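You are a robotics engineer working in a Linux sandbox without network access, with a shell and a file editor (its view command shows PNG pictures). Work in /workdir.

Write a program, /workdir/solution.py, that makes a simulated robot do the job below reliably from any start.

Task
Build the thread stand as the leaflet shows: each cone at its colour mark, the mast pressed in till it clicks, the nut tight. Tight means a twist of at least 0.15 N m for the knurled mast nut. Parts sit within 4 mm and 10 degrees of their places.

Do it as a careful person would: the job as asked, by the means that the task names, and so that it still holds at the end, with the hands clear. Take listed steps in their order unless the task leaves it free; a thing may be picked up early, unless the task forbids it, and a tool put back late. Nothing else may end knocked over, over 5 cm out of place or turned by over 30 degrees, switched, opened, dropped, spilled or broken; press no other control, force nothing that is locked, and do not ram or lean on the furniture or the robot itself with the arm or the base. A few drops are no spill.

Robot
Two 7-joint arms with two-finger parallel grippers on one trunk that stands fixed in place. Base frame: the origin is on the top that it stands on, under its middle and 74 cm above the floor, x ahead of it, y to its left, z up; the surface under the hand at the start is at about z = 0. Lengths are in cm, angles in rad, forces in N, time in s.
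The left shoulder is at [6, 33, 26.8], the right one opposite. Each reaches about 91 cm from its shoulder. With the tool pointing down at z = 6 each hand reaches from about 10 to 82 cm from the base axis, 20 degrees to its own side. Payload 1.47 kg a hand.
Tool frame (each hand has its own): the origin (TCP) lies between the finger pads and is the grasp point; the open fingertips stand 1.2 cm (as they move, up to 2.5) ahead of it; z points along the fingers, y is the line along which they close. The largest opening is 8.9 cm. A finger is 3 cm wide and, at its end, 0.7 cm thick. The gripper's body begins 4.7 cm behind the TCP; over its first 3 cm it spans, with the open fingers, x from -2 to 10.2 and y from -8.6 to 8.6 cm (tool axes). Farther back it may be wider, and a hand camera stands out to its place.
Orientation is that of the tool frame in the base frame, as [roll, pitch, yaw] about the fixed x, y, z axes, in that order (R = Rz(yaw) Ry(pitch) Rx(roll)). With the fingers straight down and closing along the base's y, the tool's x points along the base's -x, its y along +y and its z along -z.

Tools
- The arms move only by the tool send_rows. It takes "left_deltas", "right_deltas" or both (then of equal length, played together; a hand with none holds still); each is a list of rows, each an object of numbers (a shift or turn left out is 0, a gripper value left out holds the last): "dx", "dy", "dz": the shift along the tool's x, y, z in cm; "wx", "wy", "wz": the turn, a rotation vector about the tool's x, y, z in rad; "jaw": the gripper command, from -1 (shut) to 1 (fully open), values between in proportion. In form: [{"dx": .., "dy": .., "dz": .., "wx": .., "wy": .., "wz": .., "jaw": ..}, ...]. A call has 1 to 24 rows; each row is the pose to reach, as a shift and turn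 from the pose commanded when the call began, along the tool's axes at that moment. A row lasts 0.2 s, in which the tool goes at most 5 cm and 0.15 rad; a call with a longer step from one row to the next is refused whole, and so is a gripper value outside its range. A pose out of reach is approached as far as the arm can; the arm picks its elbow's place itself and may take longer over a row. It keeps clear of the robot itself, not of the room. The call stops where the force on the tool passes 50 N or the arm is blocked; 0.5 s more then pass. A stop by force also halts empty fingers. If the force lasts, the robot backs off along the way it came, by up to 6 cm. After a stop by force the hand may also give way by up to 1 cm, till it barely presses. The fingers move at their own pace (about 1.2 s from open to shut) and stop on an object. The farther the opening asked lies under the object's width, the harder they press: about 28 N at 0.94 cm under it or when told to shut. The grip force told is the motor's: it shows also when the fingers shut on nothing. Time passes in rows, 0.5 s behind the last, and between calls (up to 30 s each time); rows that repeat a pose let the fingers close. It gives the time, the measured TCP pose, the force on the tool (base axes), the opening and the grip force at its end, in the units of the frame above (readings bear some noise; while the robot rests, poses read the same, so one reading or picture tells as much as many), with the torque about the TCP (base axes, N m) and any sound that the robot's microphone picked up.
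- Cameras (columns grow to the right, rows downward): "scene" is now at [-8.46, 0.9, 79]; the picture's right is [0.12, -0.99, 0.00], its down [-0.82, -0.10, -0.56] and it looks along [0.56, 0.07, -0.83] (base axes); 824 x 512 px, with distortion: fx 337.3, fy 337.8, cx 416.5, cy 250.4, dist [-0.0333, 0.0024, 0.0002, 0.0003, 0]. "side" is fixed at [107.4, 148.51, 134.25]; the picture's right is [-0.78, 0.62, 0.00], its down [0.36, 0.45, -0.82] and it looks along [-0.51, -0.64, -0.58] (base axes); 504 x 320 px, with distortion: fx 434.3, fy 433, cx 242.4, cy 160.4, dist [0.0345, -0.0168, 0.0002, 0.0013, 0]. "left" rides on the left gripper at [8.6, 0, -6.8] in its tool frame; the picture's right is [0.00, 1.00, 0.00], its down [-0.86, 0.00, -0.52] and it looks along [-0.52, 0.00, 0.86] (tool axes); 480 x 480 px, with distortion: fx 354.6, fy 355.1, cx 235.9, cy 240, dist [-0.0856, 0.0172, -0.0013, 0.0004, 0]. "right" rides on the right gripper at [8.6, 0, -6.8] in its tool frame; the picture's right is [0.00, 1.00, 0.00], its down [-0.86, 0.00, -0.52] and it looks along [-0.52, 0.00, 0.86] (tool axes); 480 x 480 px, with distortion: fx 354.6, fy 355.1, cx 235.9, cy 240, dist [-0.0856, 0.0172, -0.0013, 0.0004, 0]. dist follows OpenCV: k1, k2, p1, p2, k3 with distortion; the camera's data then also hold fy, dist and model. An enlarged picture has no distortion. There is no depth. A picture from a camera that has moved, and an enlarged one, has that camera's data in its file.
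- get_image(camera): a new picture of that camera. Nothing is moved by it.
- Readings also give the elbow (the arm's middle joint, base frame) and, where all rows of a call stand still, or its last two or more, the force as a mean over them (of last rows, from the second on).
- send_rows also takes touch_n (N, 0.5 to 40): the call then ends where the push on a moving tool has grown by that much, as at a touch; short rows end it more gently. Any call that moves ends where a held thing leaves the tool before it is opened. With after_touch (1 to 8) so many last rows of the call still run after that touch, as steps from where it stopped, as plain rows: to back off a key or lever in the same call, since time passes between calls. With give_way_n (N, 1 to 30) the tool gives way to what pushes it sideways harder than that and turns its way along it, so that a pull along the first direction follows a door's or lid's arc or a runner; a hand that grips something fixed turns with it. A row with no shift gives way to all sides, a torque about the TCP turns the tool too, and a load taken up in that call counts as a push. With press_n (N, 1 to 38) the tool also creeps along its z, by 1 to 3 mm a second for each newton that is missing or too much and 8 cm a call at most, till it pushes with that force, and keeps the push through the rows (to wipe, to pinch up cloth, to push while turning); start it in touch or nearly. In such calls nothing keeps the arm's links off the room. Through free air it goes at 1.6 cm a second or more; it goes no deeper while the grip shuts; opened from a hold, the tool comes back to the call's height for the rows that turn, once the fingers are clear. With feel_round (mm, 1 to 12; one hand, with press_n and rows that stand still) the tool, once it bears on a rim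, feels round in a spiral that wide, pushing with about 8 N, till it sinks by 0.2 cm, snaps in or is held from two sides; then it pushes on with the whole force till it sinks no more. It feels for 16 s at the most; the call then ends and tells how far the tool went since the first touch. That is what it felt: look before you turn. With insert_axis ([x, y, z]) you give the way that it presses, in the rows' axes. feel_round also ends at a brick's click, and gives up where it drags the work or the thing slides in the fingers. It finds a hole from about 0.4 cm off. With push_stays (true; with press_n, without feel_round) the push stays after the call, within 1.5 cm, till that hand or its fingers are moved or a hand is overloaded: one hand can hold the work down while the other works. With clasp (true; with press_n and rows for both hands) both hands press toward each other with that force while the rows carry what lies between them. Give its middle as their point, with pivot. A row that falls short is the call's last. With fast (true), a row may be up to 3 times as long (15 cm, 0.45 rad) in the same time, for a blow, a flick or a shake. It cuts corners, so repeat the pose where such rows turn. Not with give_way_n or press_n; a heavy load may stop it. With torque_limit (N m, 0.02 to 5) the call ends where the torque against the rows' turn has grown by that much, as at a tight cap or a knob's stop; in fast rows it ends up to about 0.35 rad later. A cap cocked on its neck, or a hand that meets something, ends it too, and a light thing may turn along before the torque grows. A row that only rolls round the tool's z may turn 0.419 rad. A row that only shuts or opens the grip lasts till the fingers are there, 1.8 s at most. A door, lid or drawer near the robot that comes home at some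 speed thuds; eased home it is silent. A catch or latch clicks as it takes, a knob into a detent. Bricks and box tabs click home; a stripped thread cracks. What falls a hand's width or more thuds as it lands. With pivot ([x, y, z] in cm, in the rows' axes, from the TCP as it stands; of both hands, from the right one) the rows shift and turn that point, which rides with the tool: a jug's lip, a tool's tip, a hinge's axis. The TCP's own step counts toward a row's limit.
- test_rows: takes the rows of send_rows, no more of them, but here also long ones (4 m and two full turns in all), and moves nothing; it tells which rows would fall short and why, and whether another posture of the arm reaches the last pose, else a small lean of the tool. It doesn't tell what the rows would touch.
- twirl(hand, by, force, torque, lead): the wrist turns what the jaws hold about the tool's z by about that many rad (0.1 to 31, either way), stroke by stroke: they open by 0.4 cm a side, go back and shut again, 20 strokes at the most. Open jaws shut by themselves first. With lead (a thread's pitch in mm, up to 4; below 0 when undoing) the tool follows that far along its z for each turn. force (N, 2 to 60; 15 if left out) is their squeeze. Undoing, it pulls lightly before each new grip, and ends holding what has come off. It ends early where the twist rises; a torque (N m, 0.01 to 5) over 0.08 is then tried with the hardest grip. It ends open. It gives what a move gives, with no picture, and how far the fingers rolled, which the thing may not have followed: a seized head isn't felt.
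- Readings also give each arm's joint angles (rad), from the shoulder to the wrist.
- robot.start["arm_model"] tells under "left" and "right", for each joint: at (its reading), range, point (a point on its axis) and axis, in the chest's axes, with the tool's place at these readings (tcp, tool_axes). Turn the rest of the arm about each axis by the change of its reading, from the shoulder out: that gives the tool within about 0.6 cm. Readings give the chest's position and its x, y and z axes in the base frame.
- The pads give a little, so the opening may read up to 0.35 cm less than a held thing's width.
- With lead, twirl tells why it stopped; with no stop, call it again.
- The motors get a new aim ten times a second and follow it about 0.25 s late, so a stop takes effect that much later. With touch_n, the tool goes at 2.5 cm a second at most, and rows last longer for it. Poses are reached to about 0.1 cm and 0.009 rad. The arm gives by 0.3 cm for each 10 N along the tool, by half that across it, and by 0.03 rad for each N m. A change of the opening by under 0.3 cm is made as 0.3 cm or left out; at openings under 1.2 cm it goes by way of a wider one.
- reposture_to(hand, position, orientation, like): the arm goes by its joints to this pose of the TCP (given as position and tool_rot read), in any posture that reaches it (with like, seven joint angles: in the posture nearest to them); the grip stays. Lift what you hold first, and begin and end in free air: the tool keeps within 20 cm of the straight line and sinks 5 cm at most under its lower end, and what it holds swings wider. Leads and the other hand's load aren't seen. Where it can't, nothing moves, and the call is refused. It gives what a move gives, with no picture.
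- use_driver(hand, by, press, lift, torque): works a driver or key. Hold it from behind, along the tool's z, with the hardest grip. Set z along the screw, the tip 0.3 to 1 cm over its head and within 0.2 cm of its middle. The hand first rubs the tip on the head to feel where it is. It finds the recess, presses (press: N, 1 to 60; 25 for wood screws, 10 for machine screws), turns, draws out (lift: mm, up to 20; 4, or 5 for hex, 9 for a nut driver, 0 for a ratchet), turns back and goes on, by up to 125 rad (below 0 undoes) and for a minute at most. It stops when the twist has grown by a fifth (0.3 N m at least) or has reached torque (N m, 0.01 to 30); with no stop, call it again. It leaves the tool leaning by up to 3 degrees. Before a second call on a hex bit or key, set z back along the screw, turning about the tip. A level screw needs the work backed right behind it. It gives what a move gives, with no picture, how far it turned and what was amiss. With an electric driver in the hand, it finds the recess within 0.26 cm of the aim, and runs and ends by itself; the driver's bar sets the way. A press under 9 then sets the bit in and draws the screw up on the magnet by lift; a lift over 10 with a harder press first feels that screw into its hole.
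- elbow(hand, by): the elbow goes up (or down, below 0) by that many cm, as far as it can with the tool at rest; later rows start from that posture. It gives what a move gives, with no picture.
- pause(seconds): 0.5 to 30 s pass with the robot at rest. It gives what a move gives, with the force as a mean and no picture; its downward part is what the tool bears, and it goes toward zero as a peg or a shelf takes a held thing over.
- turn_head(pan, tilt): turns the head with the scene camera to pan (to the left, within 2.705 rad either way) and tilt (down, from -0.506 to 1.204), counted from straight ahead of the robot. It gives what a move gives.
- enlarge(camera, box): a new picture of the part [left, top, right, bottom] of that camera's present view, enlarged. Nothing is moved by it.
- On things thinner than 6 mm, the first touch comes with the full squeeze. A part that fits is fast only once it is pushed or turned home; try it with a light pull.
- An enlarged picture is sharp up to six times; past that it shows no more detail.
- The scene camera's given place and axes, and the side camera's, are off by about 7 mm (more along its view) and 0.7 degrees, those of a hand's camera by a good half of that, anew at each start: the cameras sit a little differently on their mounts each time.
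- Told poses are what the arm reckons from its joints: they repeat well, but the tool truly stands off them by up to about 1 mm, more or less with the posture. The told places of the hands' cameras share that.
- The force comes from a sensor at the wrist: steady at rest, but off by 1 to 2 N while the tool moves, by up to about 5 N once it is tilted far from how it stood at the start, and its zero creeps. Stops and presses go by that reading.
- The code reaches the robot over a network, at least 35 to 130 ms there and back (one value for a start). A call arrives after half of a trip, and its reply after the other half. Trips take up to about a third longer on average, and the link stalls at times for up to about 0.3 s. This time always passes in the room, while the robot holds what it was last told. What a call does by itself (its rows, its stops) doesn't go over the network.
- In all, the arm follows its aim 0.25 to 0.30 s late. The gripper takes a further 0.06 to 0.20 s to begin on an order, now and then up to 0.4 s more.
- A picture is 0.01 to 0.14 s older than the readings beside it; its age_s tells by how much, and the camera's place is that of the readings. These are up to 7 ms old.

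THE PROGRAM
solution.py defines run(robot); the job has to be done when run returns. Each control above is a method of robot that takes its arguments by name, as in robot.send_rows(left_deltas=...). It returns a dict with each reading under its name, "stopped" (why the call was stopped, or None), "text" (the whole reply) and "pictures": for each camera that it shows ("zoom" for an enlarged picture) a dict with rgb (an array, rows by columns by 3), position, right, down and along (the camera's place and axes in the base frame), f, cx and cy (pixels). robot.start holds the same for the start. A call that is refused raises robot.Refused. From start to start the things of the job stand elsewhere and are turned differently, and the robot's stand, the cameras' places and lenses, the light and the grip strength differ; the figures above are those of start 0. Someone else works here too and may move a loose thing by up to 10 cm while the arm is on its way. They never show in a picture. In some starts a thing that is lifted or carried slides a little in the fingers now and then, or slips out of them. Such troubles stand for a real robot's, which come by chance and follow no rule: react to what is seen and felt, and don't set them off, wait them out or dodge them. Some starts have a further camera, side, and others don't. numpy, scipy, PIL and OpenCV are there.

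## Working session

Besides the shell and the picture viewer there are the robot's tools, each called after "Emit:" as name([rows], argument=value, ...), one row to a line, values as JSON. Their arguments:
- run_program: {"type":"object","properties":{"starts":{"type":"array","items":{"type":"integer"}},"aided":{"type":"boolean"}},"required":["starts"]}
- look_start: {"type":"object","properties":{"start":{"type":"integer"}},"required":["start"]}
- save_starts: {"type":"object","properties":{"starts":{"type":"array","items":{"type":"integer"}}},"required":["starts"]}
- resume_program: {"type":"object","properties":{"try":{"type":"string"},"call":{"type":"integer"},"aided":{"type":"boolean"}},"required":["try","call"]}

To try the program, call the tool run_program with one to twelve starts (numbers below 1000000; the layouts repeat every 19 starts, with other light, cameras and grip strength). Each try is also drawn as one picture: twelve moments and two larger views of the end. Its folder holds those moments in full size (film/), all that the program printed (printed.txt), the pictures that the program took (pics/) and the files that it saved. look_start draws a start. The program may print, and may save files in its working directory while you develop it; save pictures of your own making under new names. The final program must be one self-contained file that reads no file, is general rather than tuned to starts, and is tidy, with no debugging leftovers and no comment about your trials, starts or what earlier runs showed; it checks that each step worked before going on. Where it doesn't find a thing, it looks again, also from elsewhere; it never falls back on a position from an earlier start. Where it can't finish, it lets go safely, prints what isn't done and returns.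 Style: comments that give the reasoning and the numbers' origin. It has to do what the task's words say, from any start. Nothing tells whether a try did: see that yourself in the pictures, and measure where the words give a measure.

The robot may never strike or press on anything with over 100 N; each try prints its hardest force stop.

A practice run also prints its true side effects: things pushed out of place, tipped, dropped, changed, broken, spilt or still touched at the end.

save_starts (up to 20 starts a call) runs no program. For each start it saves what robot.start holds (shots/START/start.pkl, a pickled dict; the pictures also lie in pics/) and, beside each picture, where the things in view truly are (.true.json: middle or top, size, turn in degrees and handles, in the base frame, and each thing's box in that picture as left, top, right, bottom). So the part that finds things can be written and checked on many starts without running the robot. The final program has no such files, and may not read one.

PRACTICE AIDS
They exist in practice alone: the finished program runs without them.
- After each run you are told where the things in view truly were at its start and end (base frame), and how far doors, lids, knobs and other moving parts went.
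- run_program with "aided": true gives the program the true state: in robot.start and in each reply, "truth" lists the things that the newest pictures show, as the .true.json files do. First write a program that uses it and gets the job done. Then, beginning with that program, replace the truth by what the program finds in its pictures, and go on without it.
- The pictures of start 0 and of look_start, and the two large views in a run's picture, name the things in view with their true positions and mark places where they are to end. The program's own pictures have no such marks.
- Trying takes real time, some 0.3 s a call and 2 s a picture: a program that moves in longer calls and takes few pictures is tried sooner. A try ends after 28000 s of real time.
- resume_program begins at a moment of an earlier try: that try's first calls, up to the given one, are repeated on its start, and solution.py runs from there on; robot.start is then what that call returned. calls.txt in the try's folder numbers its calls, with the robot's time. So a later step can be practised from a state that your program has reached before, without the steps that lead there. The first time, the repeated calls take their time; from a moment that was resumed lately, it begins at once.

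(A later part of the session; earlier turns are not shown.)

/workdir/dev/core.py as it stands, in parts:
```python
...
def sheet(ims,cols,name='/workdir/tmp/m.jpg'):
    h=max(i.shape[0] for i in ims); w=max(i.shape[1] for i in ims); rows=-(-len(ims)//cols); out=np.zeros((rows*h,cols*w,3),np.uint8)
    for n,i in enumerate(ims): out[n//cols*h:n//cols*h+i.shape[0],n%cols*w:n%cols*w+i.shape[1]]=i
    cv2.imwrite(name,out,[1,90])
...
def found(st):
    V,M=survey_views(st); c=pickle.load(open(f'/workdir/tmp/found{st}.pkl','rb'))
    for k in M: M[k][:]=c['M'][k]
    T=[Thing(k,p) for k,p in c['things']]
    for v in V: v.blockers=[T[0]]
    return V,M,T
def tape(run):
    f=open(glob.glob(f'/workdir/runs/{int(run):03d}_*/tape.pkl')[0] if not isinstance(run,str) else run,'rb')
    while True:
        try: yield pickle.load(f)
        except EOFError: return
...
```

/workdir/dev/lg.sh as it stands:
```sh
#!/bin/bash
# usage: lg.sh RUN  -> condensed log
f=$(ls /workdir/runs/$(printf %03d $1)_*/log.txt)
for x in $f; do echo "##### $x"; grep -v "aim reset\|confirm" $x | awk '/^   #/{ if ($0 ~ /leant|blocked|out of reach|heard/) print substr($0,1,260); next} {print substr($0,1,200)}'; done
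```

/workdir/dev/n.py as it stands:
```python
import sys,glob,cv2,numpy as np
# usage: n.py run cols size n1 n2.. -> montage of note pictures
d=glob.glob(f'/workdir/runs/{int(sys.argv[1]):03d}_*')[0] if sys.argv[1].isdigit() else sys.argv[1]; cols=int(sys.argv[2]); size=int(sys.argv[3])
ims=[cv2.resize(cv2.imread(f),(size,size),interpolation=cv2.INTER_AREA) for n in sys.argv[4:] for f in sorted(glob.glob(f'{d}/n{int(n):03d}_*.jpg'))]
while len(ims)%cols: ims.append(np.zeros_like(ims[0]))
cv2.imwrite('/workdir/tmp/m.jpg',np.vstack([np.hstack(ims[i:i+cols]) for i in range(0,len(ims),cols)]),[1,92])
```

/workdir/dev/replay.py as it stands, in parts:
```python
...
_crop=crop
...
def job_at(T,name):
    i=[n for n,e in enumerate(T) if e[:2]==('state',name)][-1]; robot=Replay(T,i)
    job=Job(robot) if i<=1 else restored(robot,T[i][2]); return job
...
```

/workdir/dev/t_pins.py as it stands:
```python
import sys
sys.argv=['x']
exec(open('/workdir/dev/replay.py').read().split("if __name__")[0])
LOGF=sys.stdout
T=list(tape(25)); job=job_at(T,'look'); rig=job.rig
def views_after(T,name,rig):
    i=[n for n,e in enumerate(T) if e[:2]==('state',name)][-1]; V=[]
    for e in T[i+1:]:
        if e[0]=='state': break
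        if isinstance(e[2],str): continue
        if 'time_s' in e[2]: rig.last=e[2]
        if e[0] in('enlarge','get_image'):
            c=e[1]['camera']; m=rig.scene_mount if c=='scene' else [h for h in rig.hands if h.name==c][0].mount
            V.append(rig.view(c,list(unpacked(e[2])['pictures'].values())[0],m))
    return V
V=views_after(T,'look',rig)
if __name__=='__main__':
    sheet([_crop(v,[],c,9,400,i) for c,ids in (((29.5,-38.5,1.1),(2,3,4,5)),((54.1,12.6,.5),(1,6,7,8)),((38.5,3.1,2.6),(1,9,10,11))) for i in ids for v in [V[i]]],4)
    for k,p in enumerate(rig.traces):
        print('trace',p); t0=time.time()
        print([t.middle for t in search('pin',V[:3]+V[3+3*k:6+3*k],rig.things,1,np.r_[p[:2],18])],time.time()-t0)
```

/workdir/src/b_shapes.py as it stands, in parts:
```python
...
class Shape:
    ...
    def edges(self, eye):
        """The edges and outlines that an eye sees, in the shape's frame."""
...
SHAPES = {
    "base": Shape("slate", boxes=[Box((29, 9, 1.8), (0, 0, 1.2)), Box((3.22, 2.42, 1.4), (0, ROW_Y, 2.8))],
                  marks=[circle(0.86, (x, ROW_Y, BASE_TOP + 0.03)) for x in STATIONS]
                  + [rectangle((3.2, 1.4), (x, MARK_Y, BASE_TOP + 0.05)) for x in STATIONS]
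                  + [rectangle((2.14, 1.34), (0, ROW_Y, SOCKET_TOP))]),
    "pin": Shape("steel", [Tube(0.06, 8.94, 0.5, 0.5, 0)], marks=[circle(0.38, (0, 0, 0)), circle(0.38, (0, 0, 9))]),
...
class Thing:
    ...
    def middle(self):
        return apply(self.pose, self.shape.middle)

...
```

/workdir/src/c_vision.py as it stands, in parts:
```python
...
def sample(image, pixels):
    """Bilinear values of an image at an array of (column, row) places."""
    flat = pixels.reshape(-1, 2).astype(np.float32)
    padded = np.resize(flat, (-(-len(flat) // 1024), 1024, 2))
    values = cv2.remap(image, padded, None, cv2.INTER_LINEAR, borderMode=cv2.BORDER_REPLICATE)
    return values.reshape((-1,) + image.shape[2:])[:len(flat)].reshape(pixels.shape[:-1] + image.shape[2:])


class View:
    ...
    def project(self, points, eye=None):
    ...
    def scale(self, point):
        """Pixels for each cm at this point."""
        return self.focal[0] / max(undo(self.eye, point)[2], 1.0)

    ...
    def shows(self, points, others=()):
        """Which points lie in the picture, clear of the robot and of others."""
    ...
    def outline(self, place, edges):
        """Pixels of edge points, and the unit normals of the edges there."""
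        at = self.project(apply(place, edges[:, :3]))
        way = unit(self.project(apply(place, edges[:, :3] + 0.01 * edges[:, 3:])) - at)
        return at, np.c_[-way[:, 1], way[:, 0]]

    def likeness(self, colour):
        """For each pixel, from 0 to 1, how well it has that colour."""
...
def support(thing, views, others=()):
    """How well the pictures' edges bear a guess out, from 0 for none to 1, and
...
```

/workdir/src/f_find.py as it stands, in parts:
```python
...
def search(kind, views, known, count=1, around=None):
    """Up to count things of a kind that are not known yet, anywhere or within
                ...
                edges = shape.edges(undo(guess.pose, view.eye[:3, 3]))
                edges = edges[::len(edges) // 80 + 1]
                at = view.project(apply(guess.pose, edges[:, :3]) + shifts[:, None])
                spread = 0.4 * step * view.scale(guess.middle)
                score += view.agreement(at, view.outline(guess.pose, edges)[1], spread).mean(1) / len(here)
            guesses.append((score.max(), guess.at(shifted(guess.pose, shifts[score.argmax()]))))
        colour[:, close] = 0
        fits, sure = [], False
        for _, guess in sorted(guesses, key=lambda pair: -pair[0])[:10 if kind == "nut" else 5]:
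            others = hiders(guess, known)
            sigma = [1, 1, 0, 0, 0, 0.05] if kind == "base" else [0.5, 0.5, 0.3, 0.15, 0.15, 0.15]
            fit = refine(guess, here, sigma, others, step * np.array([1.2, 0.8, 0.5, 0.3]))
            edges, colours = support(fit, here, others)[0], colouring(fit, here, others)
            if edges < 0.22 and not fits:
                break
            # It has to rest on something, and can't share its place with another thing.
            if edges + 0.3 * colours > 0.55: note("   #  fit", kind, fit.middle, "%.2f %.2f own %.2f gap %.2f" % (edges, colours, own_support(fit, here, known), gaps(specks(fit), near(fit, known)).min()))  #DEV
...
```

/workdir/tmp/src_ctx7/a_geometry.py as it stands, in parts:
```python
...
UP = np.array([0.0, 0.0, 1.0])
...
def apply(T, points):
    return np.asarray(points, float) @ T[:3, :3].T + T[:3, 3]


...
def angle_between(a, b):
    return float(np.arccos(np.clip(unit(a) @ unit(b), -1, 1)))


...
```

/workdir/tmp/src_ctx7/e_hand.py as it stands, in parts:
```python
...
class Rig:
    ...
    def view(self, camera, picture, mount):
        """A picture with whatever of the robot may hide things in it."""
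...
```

```bash
cd /workdir && dev/lg.sh 26 | grep -n "INJECT\|TROUBLE\|checkpoint\|leant\|heard\|restock\|looked round\|^plan\|pin on end" | cut -c1-190
```

```text
2:== checkpoint 0l1 call 0 t 0.0 cpu 1 real 0
6:== checkpoint 1f1 call 69 t 104.9 cpu 64 real 153
7:plan pin [ 35.51 -45.43   5.7 ] right cost 0.6 direct [0.   0.   8.39 0.   3.14 0.  ]
17:== checkpoint 2f1 call 96 t 177.9 cpu 67 real 223
18:plan pin [ 35.9  -39.03   5.7 ] right cost 0.8 direct [0.   0.   8.39 0.   3.14 0.  ]
22:## INJECT drop pin [40.81 -4.47 20.88]
23:   #110 201.8s r send_ 1 [0. 0. 0.]  p [40.82 -4.35 20.9 ] F [ 0.2  0.4 -0.3] w 2.47 0.0  heard: thud
24:!! TROUBLE the pin slipped out of the right hand 
25:== checkpoint 2r1 call 111 t 202.9 cpu 69 real 250
27:restock {'nut': 1, 'pin': 1} hints [array([45.26,  9.11,  0.96])] traces [array([40.82, -4.35, 17.  ]), array([45.14,  9.26,  1.31])]
28:  looked round [45.26  9.11  0.96] still missing {} [n10]
29:== checkpoint 2f2 call 125 t 238.8 cpu 94 real 308
30:plan pin [ 36.25 -32.61   5.7 ] right cost 0.8 direct [0.   0.   8.94 0.   3.14 0.  ]
41:== checkpoint 3f1 call 154 t 293.3 cpu 100 real 370
42:plan pin [ 36.63 -26.27   5.7 ] right cost 0.5 direct [0.   0.   8.39 0.   3.14 0.  ]
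53:== checkpoint 4f1 call 182 t 337.4 cpu 104 real 422
54:plan pin [39.24  1.02  0.73] right cost 2.9 direct [ 2.08  0.    7.86 -0.   -1.83 -0.  ]
57:## INJECT drop pin [40.28 -2.17 15.55]
58:   #193 357.4s r send_ 1 [0. 0. 0.]  p [40.28 -2.16 15.42] F [ 0.   0.4 -0.4] w 2.47 0.1  heard: thud
59:!! TROUBLE the pin slipped out of the right hand 
60:== checkpoint 4r1 call 194 t 358.6 cpu 106 real 443
62:restock {'nut': 1, 'pin': 1} hints [array([45.26,  9.1 ,  0.96])] traces [array([39.41,  0.97, 13.18]), array([45.14,  9.26,  1.31])]
63:  looked round [45.26  9.1   0.96] still missing {} [n21]
64:== checkpoint 4f2 call 209 t 390.2 cpu 131 real 495
65:!! TROUBLE no grasp brings the pin to its place 
66:== checkpoint 4r2 call 209 t 390.2 cpu 141 real 505
68:restock {'nut': 1, 'pin': 1} hints [array([45.26,  9.12,  0.96])] traces [array([41.59, -7.49,  2.61]), array([45.14,  9.27,  1.29])]
69:  looked round [45.26  9.12  0.96] still missing {} [n23]
70:== checkpoint 4f3 call 224 t 441.7 cpu 163 real 569
71:plan pin [41.6  -7.47  2.6 ] right cost 6.5 direct [ 2.13  0.    8.1  -0.   -1.57 -0.  ]
81:== checkpoint 5f1 call 254 t 499.2 cpu 168 real 635
82:plan saucer [ 54.69 -26.53   1.8 ] right cost 2.3 direct [0.   0.   2.43 0.   3.14 0.  ]
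90:== checkpoint 6f1 call 278 t 545.4 cpu 173 real 693
91:plan saucer [ 45.37 -28.08   1.8 ] right cost 2.2 direct [0.   0.   2.43 0.   3.14 0.  ]
94:## INJECT drop saucer [ 45.31 -28.08  14.98]
95:   #288 564.4s r send_ 1 [0. 0. 0.]  p [ 45.35 -28.08  14.95] F [ 0.4 -0.2 -0.3] w 6.68 0.0  heard: thud
96:!! TROUBLE the saucer slipped out of the right hand 
97:== checkpoint 6r1 call 289 t 565.6 cpu 174 real 714
99:restock {'saucer': 1, 'nut': 1} hints [array([ 45.03, -27.89,   2.48]), array([45.26,  9.11,  0.95])] traces [array([ 45.32, -28.06,  13.09]), array([45.13,  9.26,  1.29])]
100:  looked round [ 45.03 -27.89   2.48] still missing {'nut': 1} [n33]
101:  looked round [45.26  9.11  0.95] still missing {} [n34]
102:== checkpoint 6f2 call 313 t 612.5 cpu 191 real 773
103:plan saucer [ 54.64 -49.37   1.86] right cost 2.2 direct [0.7  0.   2.38 0.   3.14 0.  ]
111:== checkpoint 7f1 call 339 t 665.0 cpu 197 real 835
112:plan saucer [ 62.69 -42.06   1.46] right cost 2.1 direct [-0.15  0.    2.6  -0.   -2.62 -0.  ]
120:== checkpoint 8f1 call 365 t 713.0 cpu 201 real 894
121:plan saucer [ 45.38 -28.08   1.8 ] right cost 2.2 direct [0.   0.   2.43 0.   3.14 0.  ]
129:== checkpoint 9f1 call 388 t 756.0 cpu 206 real 946
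130:plan holder [ 40.11 -40.69   2.9 ] right cost 0.9 direct [0.   0.   3.65 0.   3.14 0.  ]
138:== checkpoint 10f1 call 411 t 797.8 cpu 209 real 990
139:plan holder [ 45.5  -44.42   2.9 ] right cost 0.9 direct [-1.05  0.    3.5   0.    3.14  0.  ]
142:## INJECT drop holder [41.94 -4.72 16.02]
143:   #423 819.8s r send_ 1 [0. 0. 0.]  p [41.94 -4.7  16.02] F [ 0.5  0.4 -0.7] w 3.77 0.1  heard: thud
144:!! TROUBLE the holder slipped out of the right hand 
145:== checkpoint 10r1 call 424 t 821.2 cpu 211 real 1013
147:restock {'holder': 1, 'nut': 1} hints [array([43.45,  4.37,  1.07]), array([45.26,  9.1 ,  0.96])] traces [array([40.84, -4.39, 14.23]), array([45.14,  9.26,  1.29])]
148:  looked round [43.45  4.37  1.07] still missing {} [n49]
149:== checkpoint 10f2 call 439 t 847.0 cpu 227 real 1051
150:plan holder [ 40.17 -44.71   2.9 ] right cost 0.9 direct [-0.8   0.    3.84  0.    3.14  0.  ]
158:== checkpoint 11f1 call 463 t 900.5 cpu 231 real 1107
159:plan holder [ 34.91 -52.4    1.06] right cost 3.6 direct [-1.76  0.    3.95  0.    2.62  0.  ]
167:== checkpoint 12f1 call 489 t 958.2 cpu 242 real 1174
168:plan holder [43.42  4.34  1.03] right cost 1.0 detour [-1.89  0.    1.    0.    1.57  0.  ]
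171:plan holder [ 48.   -28.     2.22] right cost 3.8 direct [-1.76  0.    3.15  0.    2.62  0.  ]
179:== checkpoint 13f1 call 532 t 1054.9 cpu 263 real 1290
180:plan red [37.94 27.34  5.3 ] left cost 0.5 direct [0.   0.   6.21 0.   3.14 0.  ]
188:== checkpoint 14f1 call 556 t 1101.9 cpu 268 real 1349
189:plan yellow [37.68 12.13  5.3 ] left cost 0.5 direct [0.   0.   6.21 0.   3.14 0.  ]
192:## INJECT drop yellow [37.65 12.11 18.71]
193:   #566 1119.2s l send_ 1 [0. 0. 0.]  p [37.67 12.12 18.71] F [ 0.  -0.5 -0.3] w 5.25 0.0  heard: thud
194:!! TROUBLE the yellow cone slipped out of the left hand 
195:== checkpoint 14r1 call 567 t 1120.6 cpu 268 real 1365
197:restock {'yellow': 1, 'nut': 1} hints [array([38.34,  3.61,  1.81]), array([45.28,  9.11,  0.97])] traces [array([37.69, 12.13, 16.6 ]), array([45.13,  9.27,  1.32])]
198:  looked round [38.34  3.61  1.81] still missing {} [n65]
199:== checkpoint 14f2 call 581 t 1148.5 cpu 284 real 1402
200:plan yellow [38.33  3.63  1.9 ] right cost 2.4 direct [ 1.58  0.    6.35 -0.   -1.83 -0.  ]
208:== checkpoint 15f1 call 608 t 1207.5 cpu 292 real 1471
209:plan teal [48.44 34.16  5.3 ] left cost 0.6 direct [0.   0.   6.21 0.   3.14 0.  ]
217:== checkpoint 16f1 call 633 t 1255.8 cpu 296 real 1528
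218:plan pink [44.94 20.74  5.3 ] left cost 0.7 direct [0.   0.   6.21 0.   3.14 0.  ]
226:== checkpoint 17f1 call 656 t 1298.9 cpu 300 real 1584
227:plan mast [53.94 24.43  2.9 ] left cost 2.3 direct [ 0.    1.38 13.88  1.76 -1.76  0.73]
230:## INJECT drop mast [54.   28.99 15.38]
231:   #668 1324.0s l send_ 1 [0. 0. 0.]  p [54.01 28.98 15.38] F [ 0.  -0.8 -0.2] w 3.33 0.0  heard: thud
232:!! TROUBLE the mast slipped out of the left hand 
233:== checkpoint 17r1 call 669 t 1325.5 cpu 302 real 1609
235:restock {'mast': 1, 'nut': 1} hints [array([55.34, 24.06,  2.61]), array([45.27,  9.11,  0.96])] traces [array([54.02, 24.44, 13.97]), array([44.96,  9.05,  1.3 ])]
236:  looked round [55.34 24.06  2.61] still missing {'nut': 1} [n77]
237:  looked round [45.27  9.11  0.96] still missing {} [n78]
238:== checkpoint 17f2 call 693 t 1377.1 cpu 325 real 1673
239:plan mast [55.05 23.92  2.9 ] left cost 2.8 direct [ 0.    1.86  9.83  1.4  -1.4   1.07]
250:== checkpoint 18p1 call 721 t 1431.1 cpu 333 real 1746
253:   #747 1465.9s r send_ 1 [-0.04  0.01  0.12]  p [49.27 -6.27 14.96] F [-2.2 -2.5 28. ] w 0.99 27.7  heard: snap
255:== checkpoint 18f1 call 751 t 1473.2 cpu 333 real 1845
256:plan guide [59.64 24.08  2.9 ] left cost 1.2 direct [0.   0.   2.   0.   3.14 0.  ]
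259:## INJECT drop guide [59.69 24.05 15.01]
260:   #763 1496.4s l send_ 1 [0. 0. 0.]  p [59.7  24.06 15.  ] F [-0.2 -0.7 -0.3] w 3.72 0.0  heard: thud
261:!! TROUBLE the guide slipped out of the left hand 
262:== checkpoint 18r1 call 764 t 1497.8 cpu 334 real 1866
264:restock {'guide': 1, 'nut': 1} hints [array([56.63, 24.27,  3.29]), array([45.29,  9.11,  0.97])] traces [array([59.7 , 24.07, 13.52]), array([45.17,  9.26,  1.3 ])]
265:  looked round [56.63 24.27  3.29] still missing {'nut': 1} [n86]
266:  looked round [45.29  9.11  0.97] still missing {} [n87]
267:== checkpoint 18f2 call 787 t 1540.2 cpu 353 real 1918
268:!! TROUBLE no grasp brings the guide to its place 
269:== checkpoint 18r2 call 787 t 1540.2 cpu 354 real 1919
271:restock {'guide': 1, 'nut': 1} hints [array([56.64, 24.27,  3.29]), array([45.28,  9.11,  0.97])] traces [array([56.66, 24.24,  3.3 ]), array([45.13,  9.28,  1.31])]
272:  looked round [56.64 24.27  3.29] still missing {'nut': 1} [n89]
273:  looked round [45.28  9.11  0.97] still missing {} [n90]
274:== checkpoint 18f3 call 810 t 1587.3 cpu 370 real 1969
275:!! TROUBLE no grasp brings the guide to its place 
276:== checkpoint 18r3 call 810 t 1587.3 cpu 370 real 1970
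278:restock {'guide': 1} hints [array([56.65, 24.27,  3.28])] traces [array([56.66, 24.24,  3.3 ])]
279:  looked round [56.65 24.27  3.28] still missing {} [n92]
280:== checkpoint 18f4 call 824 t 1614.6 cpu 384 real 2004
281:!! TROUBLE no grasp brings the guide to its place 
282:== checkpoint 18r4 call 824 t 1614.6 cpu 385 real 2005
284:restock {'guide': 1} hints [array([56.64, 24.27,  3.29])] traces [array([56.66, 24.22,  3.3 ])]
285:  looked round [56.64 24.27  3.29] still missing {} [n94]
286:== checkpoint 18f5 call 838 t 1645.7 cpu 399 real 2044
287:!! TROUBLE no grasp brings the guide to its place 
288:== checkpoint 18r5 call 838 t 1645.7 cpu 400 real 2045
290:restock {'guide': 1} hints [array([56.64, 24.27,  3.29])] traces [array([56.7 , 24.22,  3.3 ])]
291:  looked round [56.64 24.27  3.29] still missing {} [n96]
292:== checkpoint 18f6 call 852 t 1674.1 cpu 412 real 2079
293:!! TROUBLE no grasp brings the guide to its place 
294:== checkpoint 18r6 call 852 t 1674.1 cpu 413 real 2080
296:restock {'guide': 1} hints [array([56.65, 24.27,  3.28])] traces [array([56.64, 24.21,  3.3 ])]
297:  looked round [56.65 24.27  3.28] still missing {} [n98]
298:== checkpoint 18f7 call 866 t 1703.2 cpu 426 real 2117
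299:!! TROUBLE no grasp brings the guide to its place 
300:== checkpoint 18r7 call 866 t 1703.2 cpu 427 real 2118
302:restock {'guide': 1} hints [array([56.64, 24.27,  3.29])] traces [array([56.71, 24.22,  3.3 ])]
303:  looked round [56.64 24.27  3.29] still missing {} [n100]
304:== checkpoint end call 881 t 1740.1 cpu 441 real 2159
```

View /workdir/runs/026_start36/film.png

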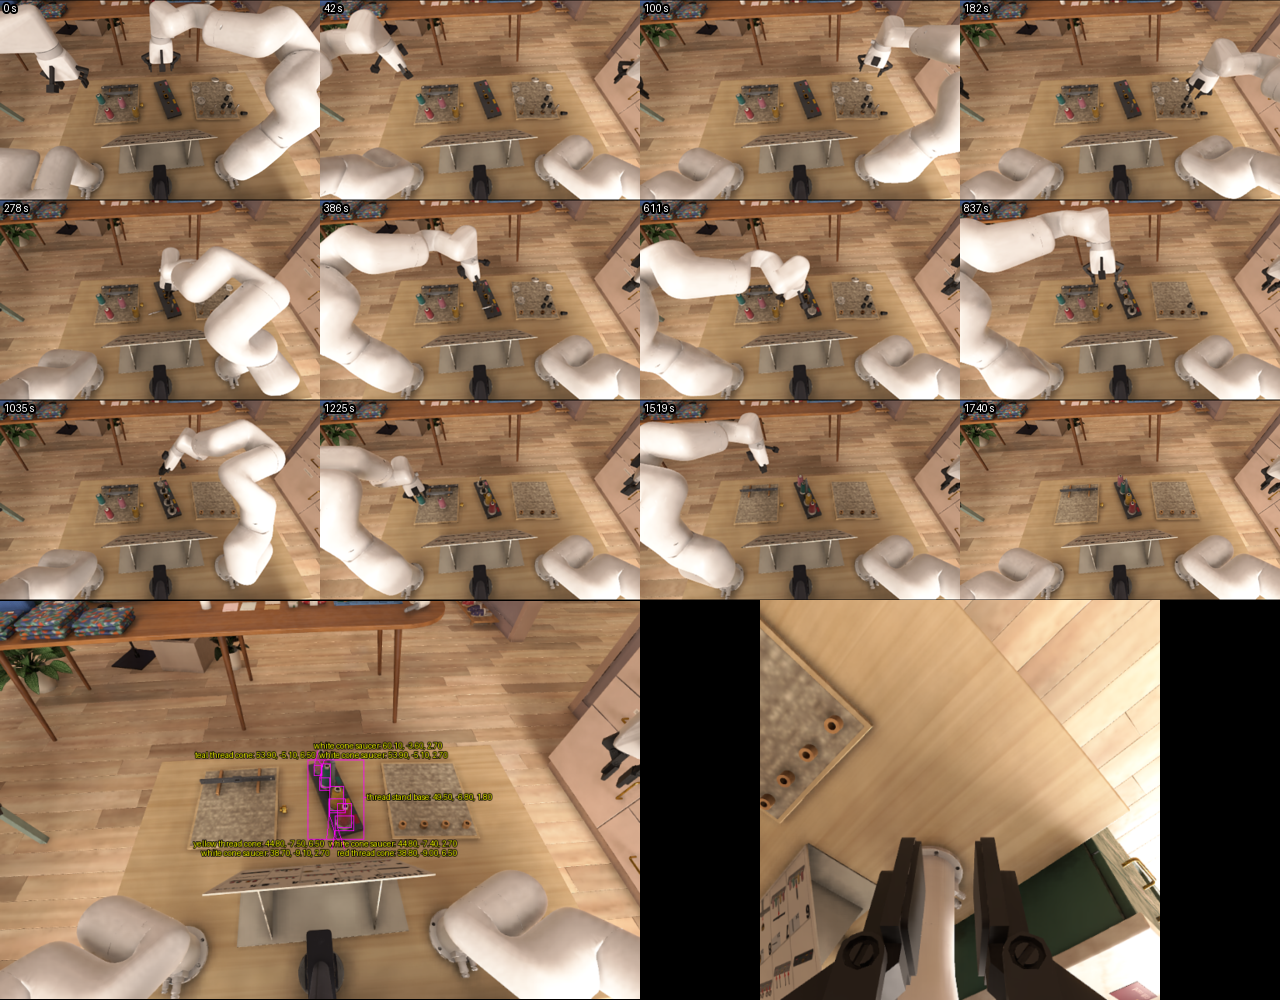

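```bash
cd /workdir && grep "confirm nut" runs/026*/log.txt; grep -A22 "checkpoint 4f2" runs/026*/log.txt | head -5 | cut -c1-200; python3 dev/n.py 26 3 500 86 21
```

```text
   confirm nut [45.14  9.26  1.31] 0.39 1.00
   confirm nut [45.14  9.26  1.31] 0.40 1.00
   confirm nut [45.14  9.27  1.29] 0.41 1.00
   confirm nut [45.13  9.26  1.29] 0.41 1.00
   confirm nut [45.14  9.26  1.29] 0.42 1.00
   confirm nut [45.13  9.27  1.32] 0.39 1.00
   confirm nut [44.96  9.05  1.3 ] 0.36 1.00
   confirm nut [45.17  9.26  1.3 ] 0.38 1.00
   confirm nut [45.13  9.28  1.31] 0.39 1.00
   confirm nut [45.33  9.08  1.28] 0.50 1.00
   confirm nut [45.33  9.08  1.28] 0.50 1.00
   confirm nut [45.33  9.08  1.28] 0.50 1.00
   confirm nut [45.33  9.08  1.28] 0.49 1.00
   confirm nut [45.33  9.08  1.28] 0.50 1.00
== checkpoint 4f2 call 209 t 390.2 cpu 131 real 495
!! TROUBLE no grasp brings the pin to its place 
== checkpoint 4r2 call 209 t 390.2 cpu 141 real 505
follow stand 0.92 [-0.  0.  0.  0. -0.  0.] [n22]
   confirm red [37.94 27.34  5.3 ] 0.86 1.00
```

View /workdir/tmp/m.jpg

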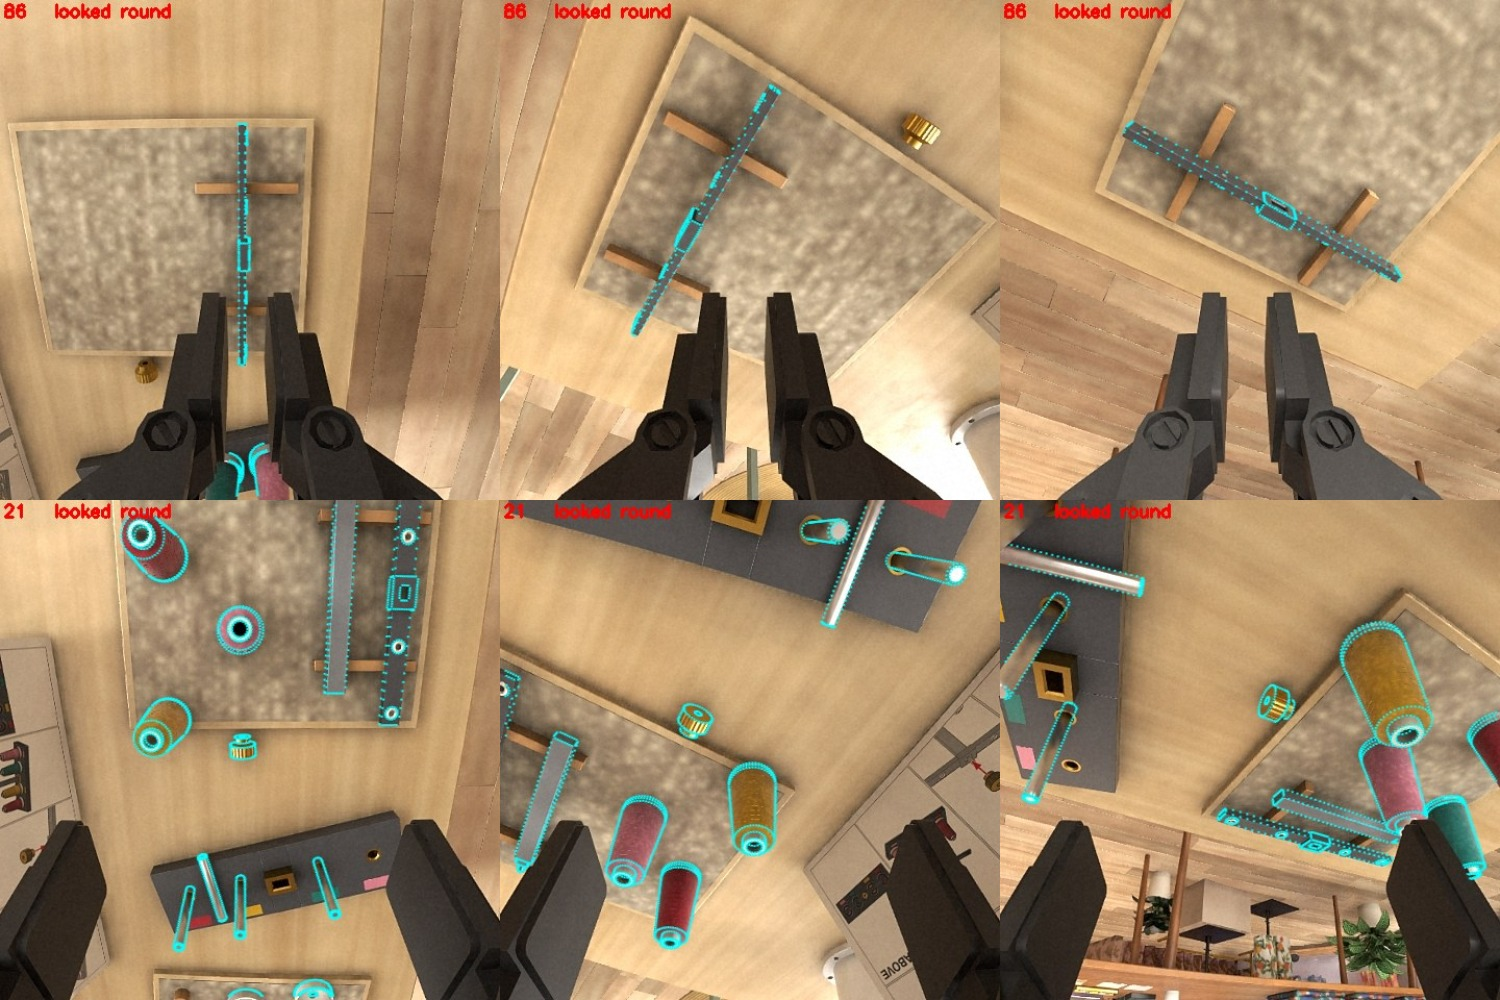

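```bash
cd /workdir && export OMP_NUM_THREADS=1 && sed -n '/checkpoint 18r2/,/checkpoint 18f3/p' runs/026*/log.txt | grep "fit nut\|looked\|restock" | cut -c1-200; cat > /tmp/t.py <<'E'
import sys
sys.argv=['x']
exec(open('/workdir/dev/replay.py').read().split("if __name__")[0])
exec("def views_after"+open('/workdir/dev/t_pins.py').read().split("def views_after")[1].split("V=views_after")[0])
LOGF=sys.stdout
T=list(tape(26))
for e in T:
    if e[0]=='state' and e[1][-2]=='f':
        n=[np.array(p) for k,p in e[2]['things'] if k=='nut']
        if n and e[1] in('1f1','2f2','4f2','4f3','6f2','10f2','14f2','17f2','18f2','18f3'): print(e[1],apply(n[0],SHAPES['nut'].middle),n[0][:3,2])
ims=[]
for a,b in (('17r1','17f2'),('18r2','18f3')):
    job=job_at(T,a); V=views_after(T,a,job.rig); t=[t for t in job_at(T,b).rig.things if t.kind=='nut'][0]
    vs=[v for v in V if v.shows(t.middle[None]).all()]; row=[_crop(v,[t],t.middle,2.6,260,a) for v in vs[:7]]; ims+=row+[row[0]*0]*(7-len(row))
sheet(ims,7)
E
python3 /tmp/t.py
```

```text
   #  fit nut [45.12  9.11  1.01] 0.40 0.74 own 0.39 gap -0.03
   #  fit nut [45.4   9.08  1.26] 0.47 0.94 own 0.47 gap -0.02
   #  fit nut [45.    9.35  1.2 ] 0.42 0.88 own 0.41 gap 0.01
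   #  fit nut [45.28  9.11  0.97] 0.47 0.80 own 0.47 gap -0.08
   #  fit nut [45.11  9.07  1.18] 0.33 0.92 own 0.33 gap -0.03
   #  fit nut [45.4   9.33  1.27] 0.36 0.79 own 0.36 gap -0.01
   #  fit nut [45.    9.28  1.26] 0.35 0.79 own 0.33 gap -0.01
   #  fit nut [45.11  9.08  1.2 ] 0.39 0.76 own 0.38 gap -0.00
   #  fit nut [44.68  9.06  1.28] 0.38 0.79 own 0.38 gap -0.02
   #  fit nut [45.44  8.94  1.28] 0.32 0.80 own 0.32 gap -0.03
restock {'guide': 1, 'nut': 1} hints [array([56.64, 24.27,  3.29]), array([45.28,  9.11,  0.97])] traces [array([56.66, 24.24,  3.3 ]), array([45.13,  9.28,  1.31])]
  looked round [56.64 24.27  3.29] still missing {'nut': 1} [n89]
   #  fit nut [45.15  9.07  1.  ] 0.45 0.85 own 0.45 gap -0.10
   #  fit nut [45.31  9.11  1.19] 0.42 0.87 own 0.42 gap -0.02
   #  fit nut [45.04  9.06  1.22] 0.35 0.84 own 0.35 gap 0.02
   #  fit nut [45.33  9.08  1.21] 0.37 0.91 own 0.37 gap -0.07
   #  fit nut [45.38  8.8   1.16] 0.36 0.78 own 0.36 gap -0.04
   #  fit nut [45.04  9.16  1.31] 0.31 0.85 own 0.30 gap 0.04
   #  fit nut [45.26  9.02  1.05] 0.33 0.85 own 0.33 gap 0.01
   #  fit nut [44.97  9.06  1.3 ] 0.33 0.84 own 0.33 gap -0.02
   #  fit nut [45.01  8.78  1.07] 0.36 0.71 own 0.36 gap -0.12
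  looked round [45.28  9.11  0.97] still missing {} [n90]
1f1 [45.14  9.26  1.31] [ 0.04 -1.   -0.03]
2f2 [45.14  9.26  1.31] [ 0.03 -1.   -0.03]
4f2 [45.14  9.27  1.29] [ 0.04 -1.   -0.01]
4f3 [45.13  9.26  1.29] [ 0.03 -1.   -0.01]
6f2 [45.14  9.26  1.29] [ 0.04 -1.   -0.01]
10f2 [45.13  9.27  1.32] [ 0.02 -1.   -0.04]
14f2 [44.96  9.05  1.3 ] [ 1.    0.06 -0.02]
17f2 [45.17  9.26  1.3 ] [ 0.01 -1.   -0.02]
18f2 [45.13  9.28  1.31] [ 0.04 -1.   -0.03]
18f3 [45.33  9.08  1.28] [-1. -0. -0.]
```

View /workdir/tmp/m.jpg

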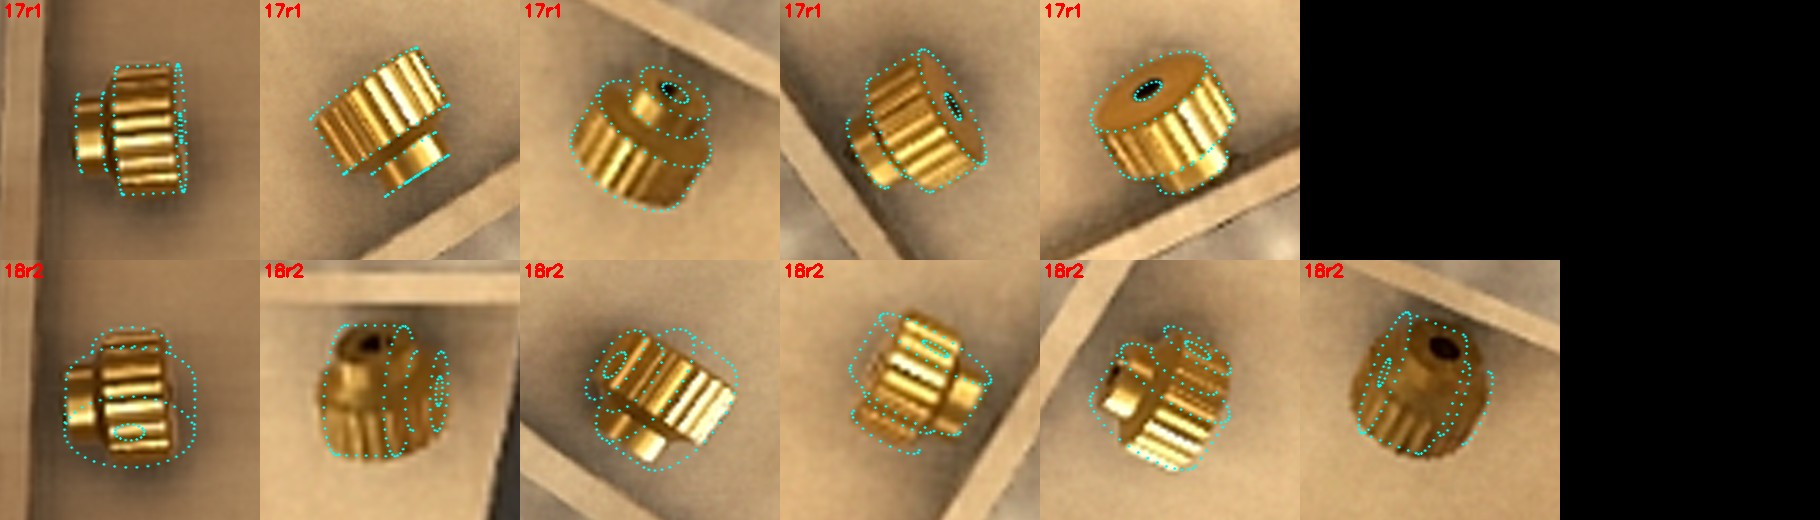

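```bash
cd /workdir && export OMP_NUM_THREADS=1 && cat > dev/t_nut3.py <<'E'
import sys
ARGS=sys.argv[1:]; sys.argv=['x']
exec(open('/workdir/dev/replay.py').read().split("if __name__")[0])
exec("def views_after"+open('/workdir/dev/t_pins.py').read().split("def views_after")[1].split("V=views_after")[0])
def note(*a,draw=None): pass
def cases():
    T=list(tape(26))
    if ARGS[0]=='a':
      for a in ('2r1','4r1','4r2','6r1','10r1','14r1','17r1','18r1','18r2'):
        job=job_at(T,a); V=views_after(T,a,job.rig); known=[t for t in job.rig.things if t.kind!='nut']
        yield a,V[:3]+V[-3:],known,np.array([.03,-1,0]),np.array([45.14,9.26,18])
      for a in ('2r1','14r1'):
        job=job_at(T,a); V=views_after(T,a,job.rig); known=[t for t in job.rig.things if t.kind!='nut']
        yield a+' wide',V[:3],known,np.array([.03,-1,0]),None
    else:
      for st,ax in ((6,(.11,-.99,0)),(10,(0,-1,0)),(13,(.28,-.96,0)),(17,(0,-1,0)),(0,UP),(3,UP),(11,UP),(12,-UP),(18,-UP)):
        V,M,K=found(st); W=[v for v in V if v.tag in('scene','board')]
        yield st,W,[t for t in K if t.kind!='nut'],np.array(ax,float),None
        yield f'{st} wide',W[:3],[t for t in K if t.kind!='nut'],np.array(ax,float),None
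def border(thing,view,others):
    e=view.edges(thing,others)
    if not len(e): return 0
    at,n=view.outline(thing.pose,e); s=view.scale(thing.middle); L=view.likeness(thing.shape.colour); d=max(0.12*s,1.5)
    ln=np.linalg.norm(view.project(apply(thing.pose,e[:,:3]+0.01*e[:,3:]))-at,axis=1)/(0.01*s)
    return (abs(sample(L,at+d*n)-sample(L,at-d*n))*ln).sum()
_ev=evidence; F=[]
def evidence(t,v,o):
    e=_ev(t,v,o); F.append((t,e,sum(border(t,x,o) for x in v),support(t,v,o)[0])); return e
for name,W,known,ax,around in cases():
    F.clear(); t0=time.time(); f=search('nut',W,known,1,around)
    A=np.array([(angle_between(t.axis,ax),e,b,e*b/100,s) for t,e,b,s in F]).reshape(-1,5); g=A[:,0]<.15; w=A[:,0]>.4
    print(name,'OK ' if f and angle_between(f[0].axis,ax)<.15 else 'BAD',len(F),g.sum(),'right',A[g].max(0)[1:] if g.any() else None,'wrong',A[w].max(0)[1:] if w.any() else None,'%.0fs'%(time.time()-t0),flush=True)
E
sed -i 's/\[:10 if kind == "nut" else 5\]/[:30 if kind == "nut" else 5]/' src/f_find.py; python3 dev/t_nut3.py a > tmp/f1.txt 2>&1 & python3 dev/t_nut3.py b > tmp/f2.txt 2>&1; wait; cat tmp/f1.txt tmp/f2.txt
```

```text
2r1 OK  9 3 right [157.24 201.33 316.56   0.51] wrong [ 89.42 141.84 115.59   0.43] 6s
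4r1 OK  8 1 right [131.25 186.26 244.46   0.48] wrong [103.29 153.28 153.36   0.43] 7s
4r2 OK  8 2 right [158.18 199.36 315.36   0.51] wrong [ 94.78 133.23 119.8    0.43] 7s
6r1 OK  8 1 right [127.89 187.12 239.31   0.48] wrong [102.73 158.09 158.71   0.46] 6s
10r1 OK  9 2 right [168.48 204.7  344.87   0.51] wrong [112.7  129.36 120.68   0.43] 7s
14r1 OK  10 1 right [102.6  150.   153.89   0.46] wrong [ 85.34 125.33 106.95   0.43] 8s
17r1 OK  6 1 right [147.08 175.22 257.71   0.5 ] wrong [ 93.49 149.86 140.1    0.45] 7s
18r1 OK  10 2 right [152.83 201.89 308.54   0.51] wrong [ 97.02 145.3  116.96   0.46] 6s
18r2 OK  9 2 right [151.13 197.95 299.16   0.48] wrong [104.35 154.05 138.22   0.45] 5s
2r1 wide BAD 10 0 right None wrong [37.55 43.89 11.8   0.47] 2s
14r1 wide BAD 9 0 right None wrong [38.27 44.42 12.7   0.47] 2s
6 OK  6 2 right [177.25 255.92 453.61   0.49] wrong [100.99 190.39 192.27   0.44] 8s
6 wide OK  6 1 right [44.72 53.5  23.93  0.5 ] wrong [34.49 28.58  8.9   0.43] 3s
10 OK  12 2 right [218.83 227.   496.75   0.54] wrong [145.02 182.32 217.86   0.55] 8s
10 wide OK  12 1 right [95.76 79.2  75.84  0.51] wrong [89.5  76.73 68.67  0.55] 3s
13 OK  7 2 right [226.73 269.98 612.11   0.48] wrong [133.95 210.07 281.4    0.46] 10s
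13 wide BAD 7 0 right None wrong [48.53 54.5  23.63  0.45] 3s
17 OK  1 1 right [116.22 135.45 157.41   0.41] wrong None 7s
17 wide BAD 11 0 right None wrong [29.4  34.65  9.25  0.45] 3s
0 OK  13 1 right [282.96 267.9  758.05   0.7 ] wrong [203.84 208.47 424.94   0.61] 11s
0 wide OK  21 1 right [133.04 112.73 149.97   0.82] wrong [ 96.83 108.86 105.42   0.64] 4s
3 OK  7 1 right [265.69 257.93 685.3    0.72] wrong [178.3  204.37 307.09   0.56] 8s
3 wide OK  14 1 right [121.17  98.4  119.23   0.8 ] wrong [96.18 86.46 83.15  0.61] 2s
11 OK  16 1 right [275.46 303.31 835.5    0.77] wrong [164.34 208.45 338.26   0.58] 12s
11 wide OK  20 1 right [116.68 119.7  139.66   0.83] wrong [ 98.53 108.14 106.55   0.59] 4s
12 OK  13 1 right [ 328.63  334.3  1098.62    0.69] wrong [121.68 191.34 204.49   0.61] 8s
12 wide OK  21 1 right [168.03 151.78 255.03   0.7 ] wrong [ 98.22 121.81 119.64   0.71] 4s
18 OK  14 1 right [287.71 247.72 712.71   0.71] wrong [125.06 161.57 196.86   0.57] 6s
18 wide OK  17 1 right [84.89 66.85 56.75  0.7 ] wrong [51.4  49.88 25.09  0.7 ] 2s
```

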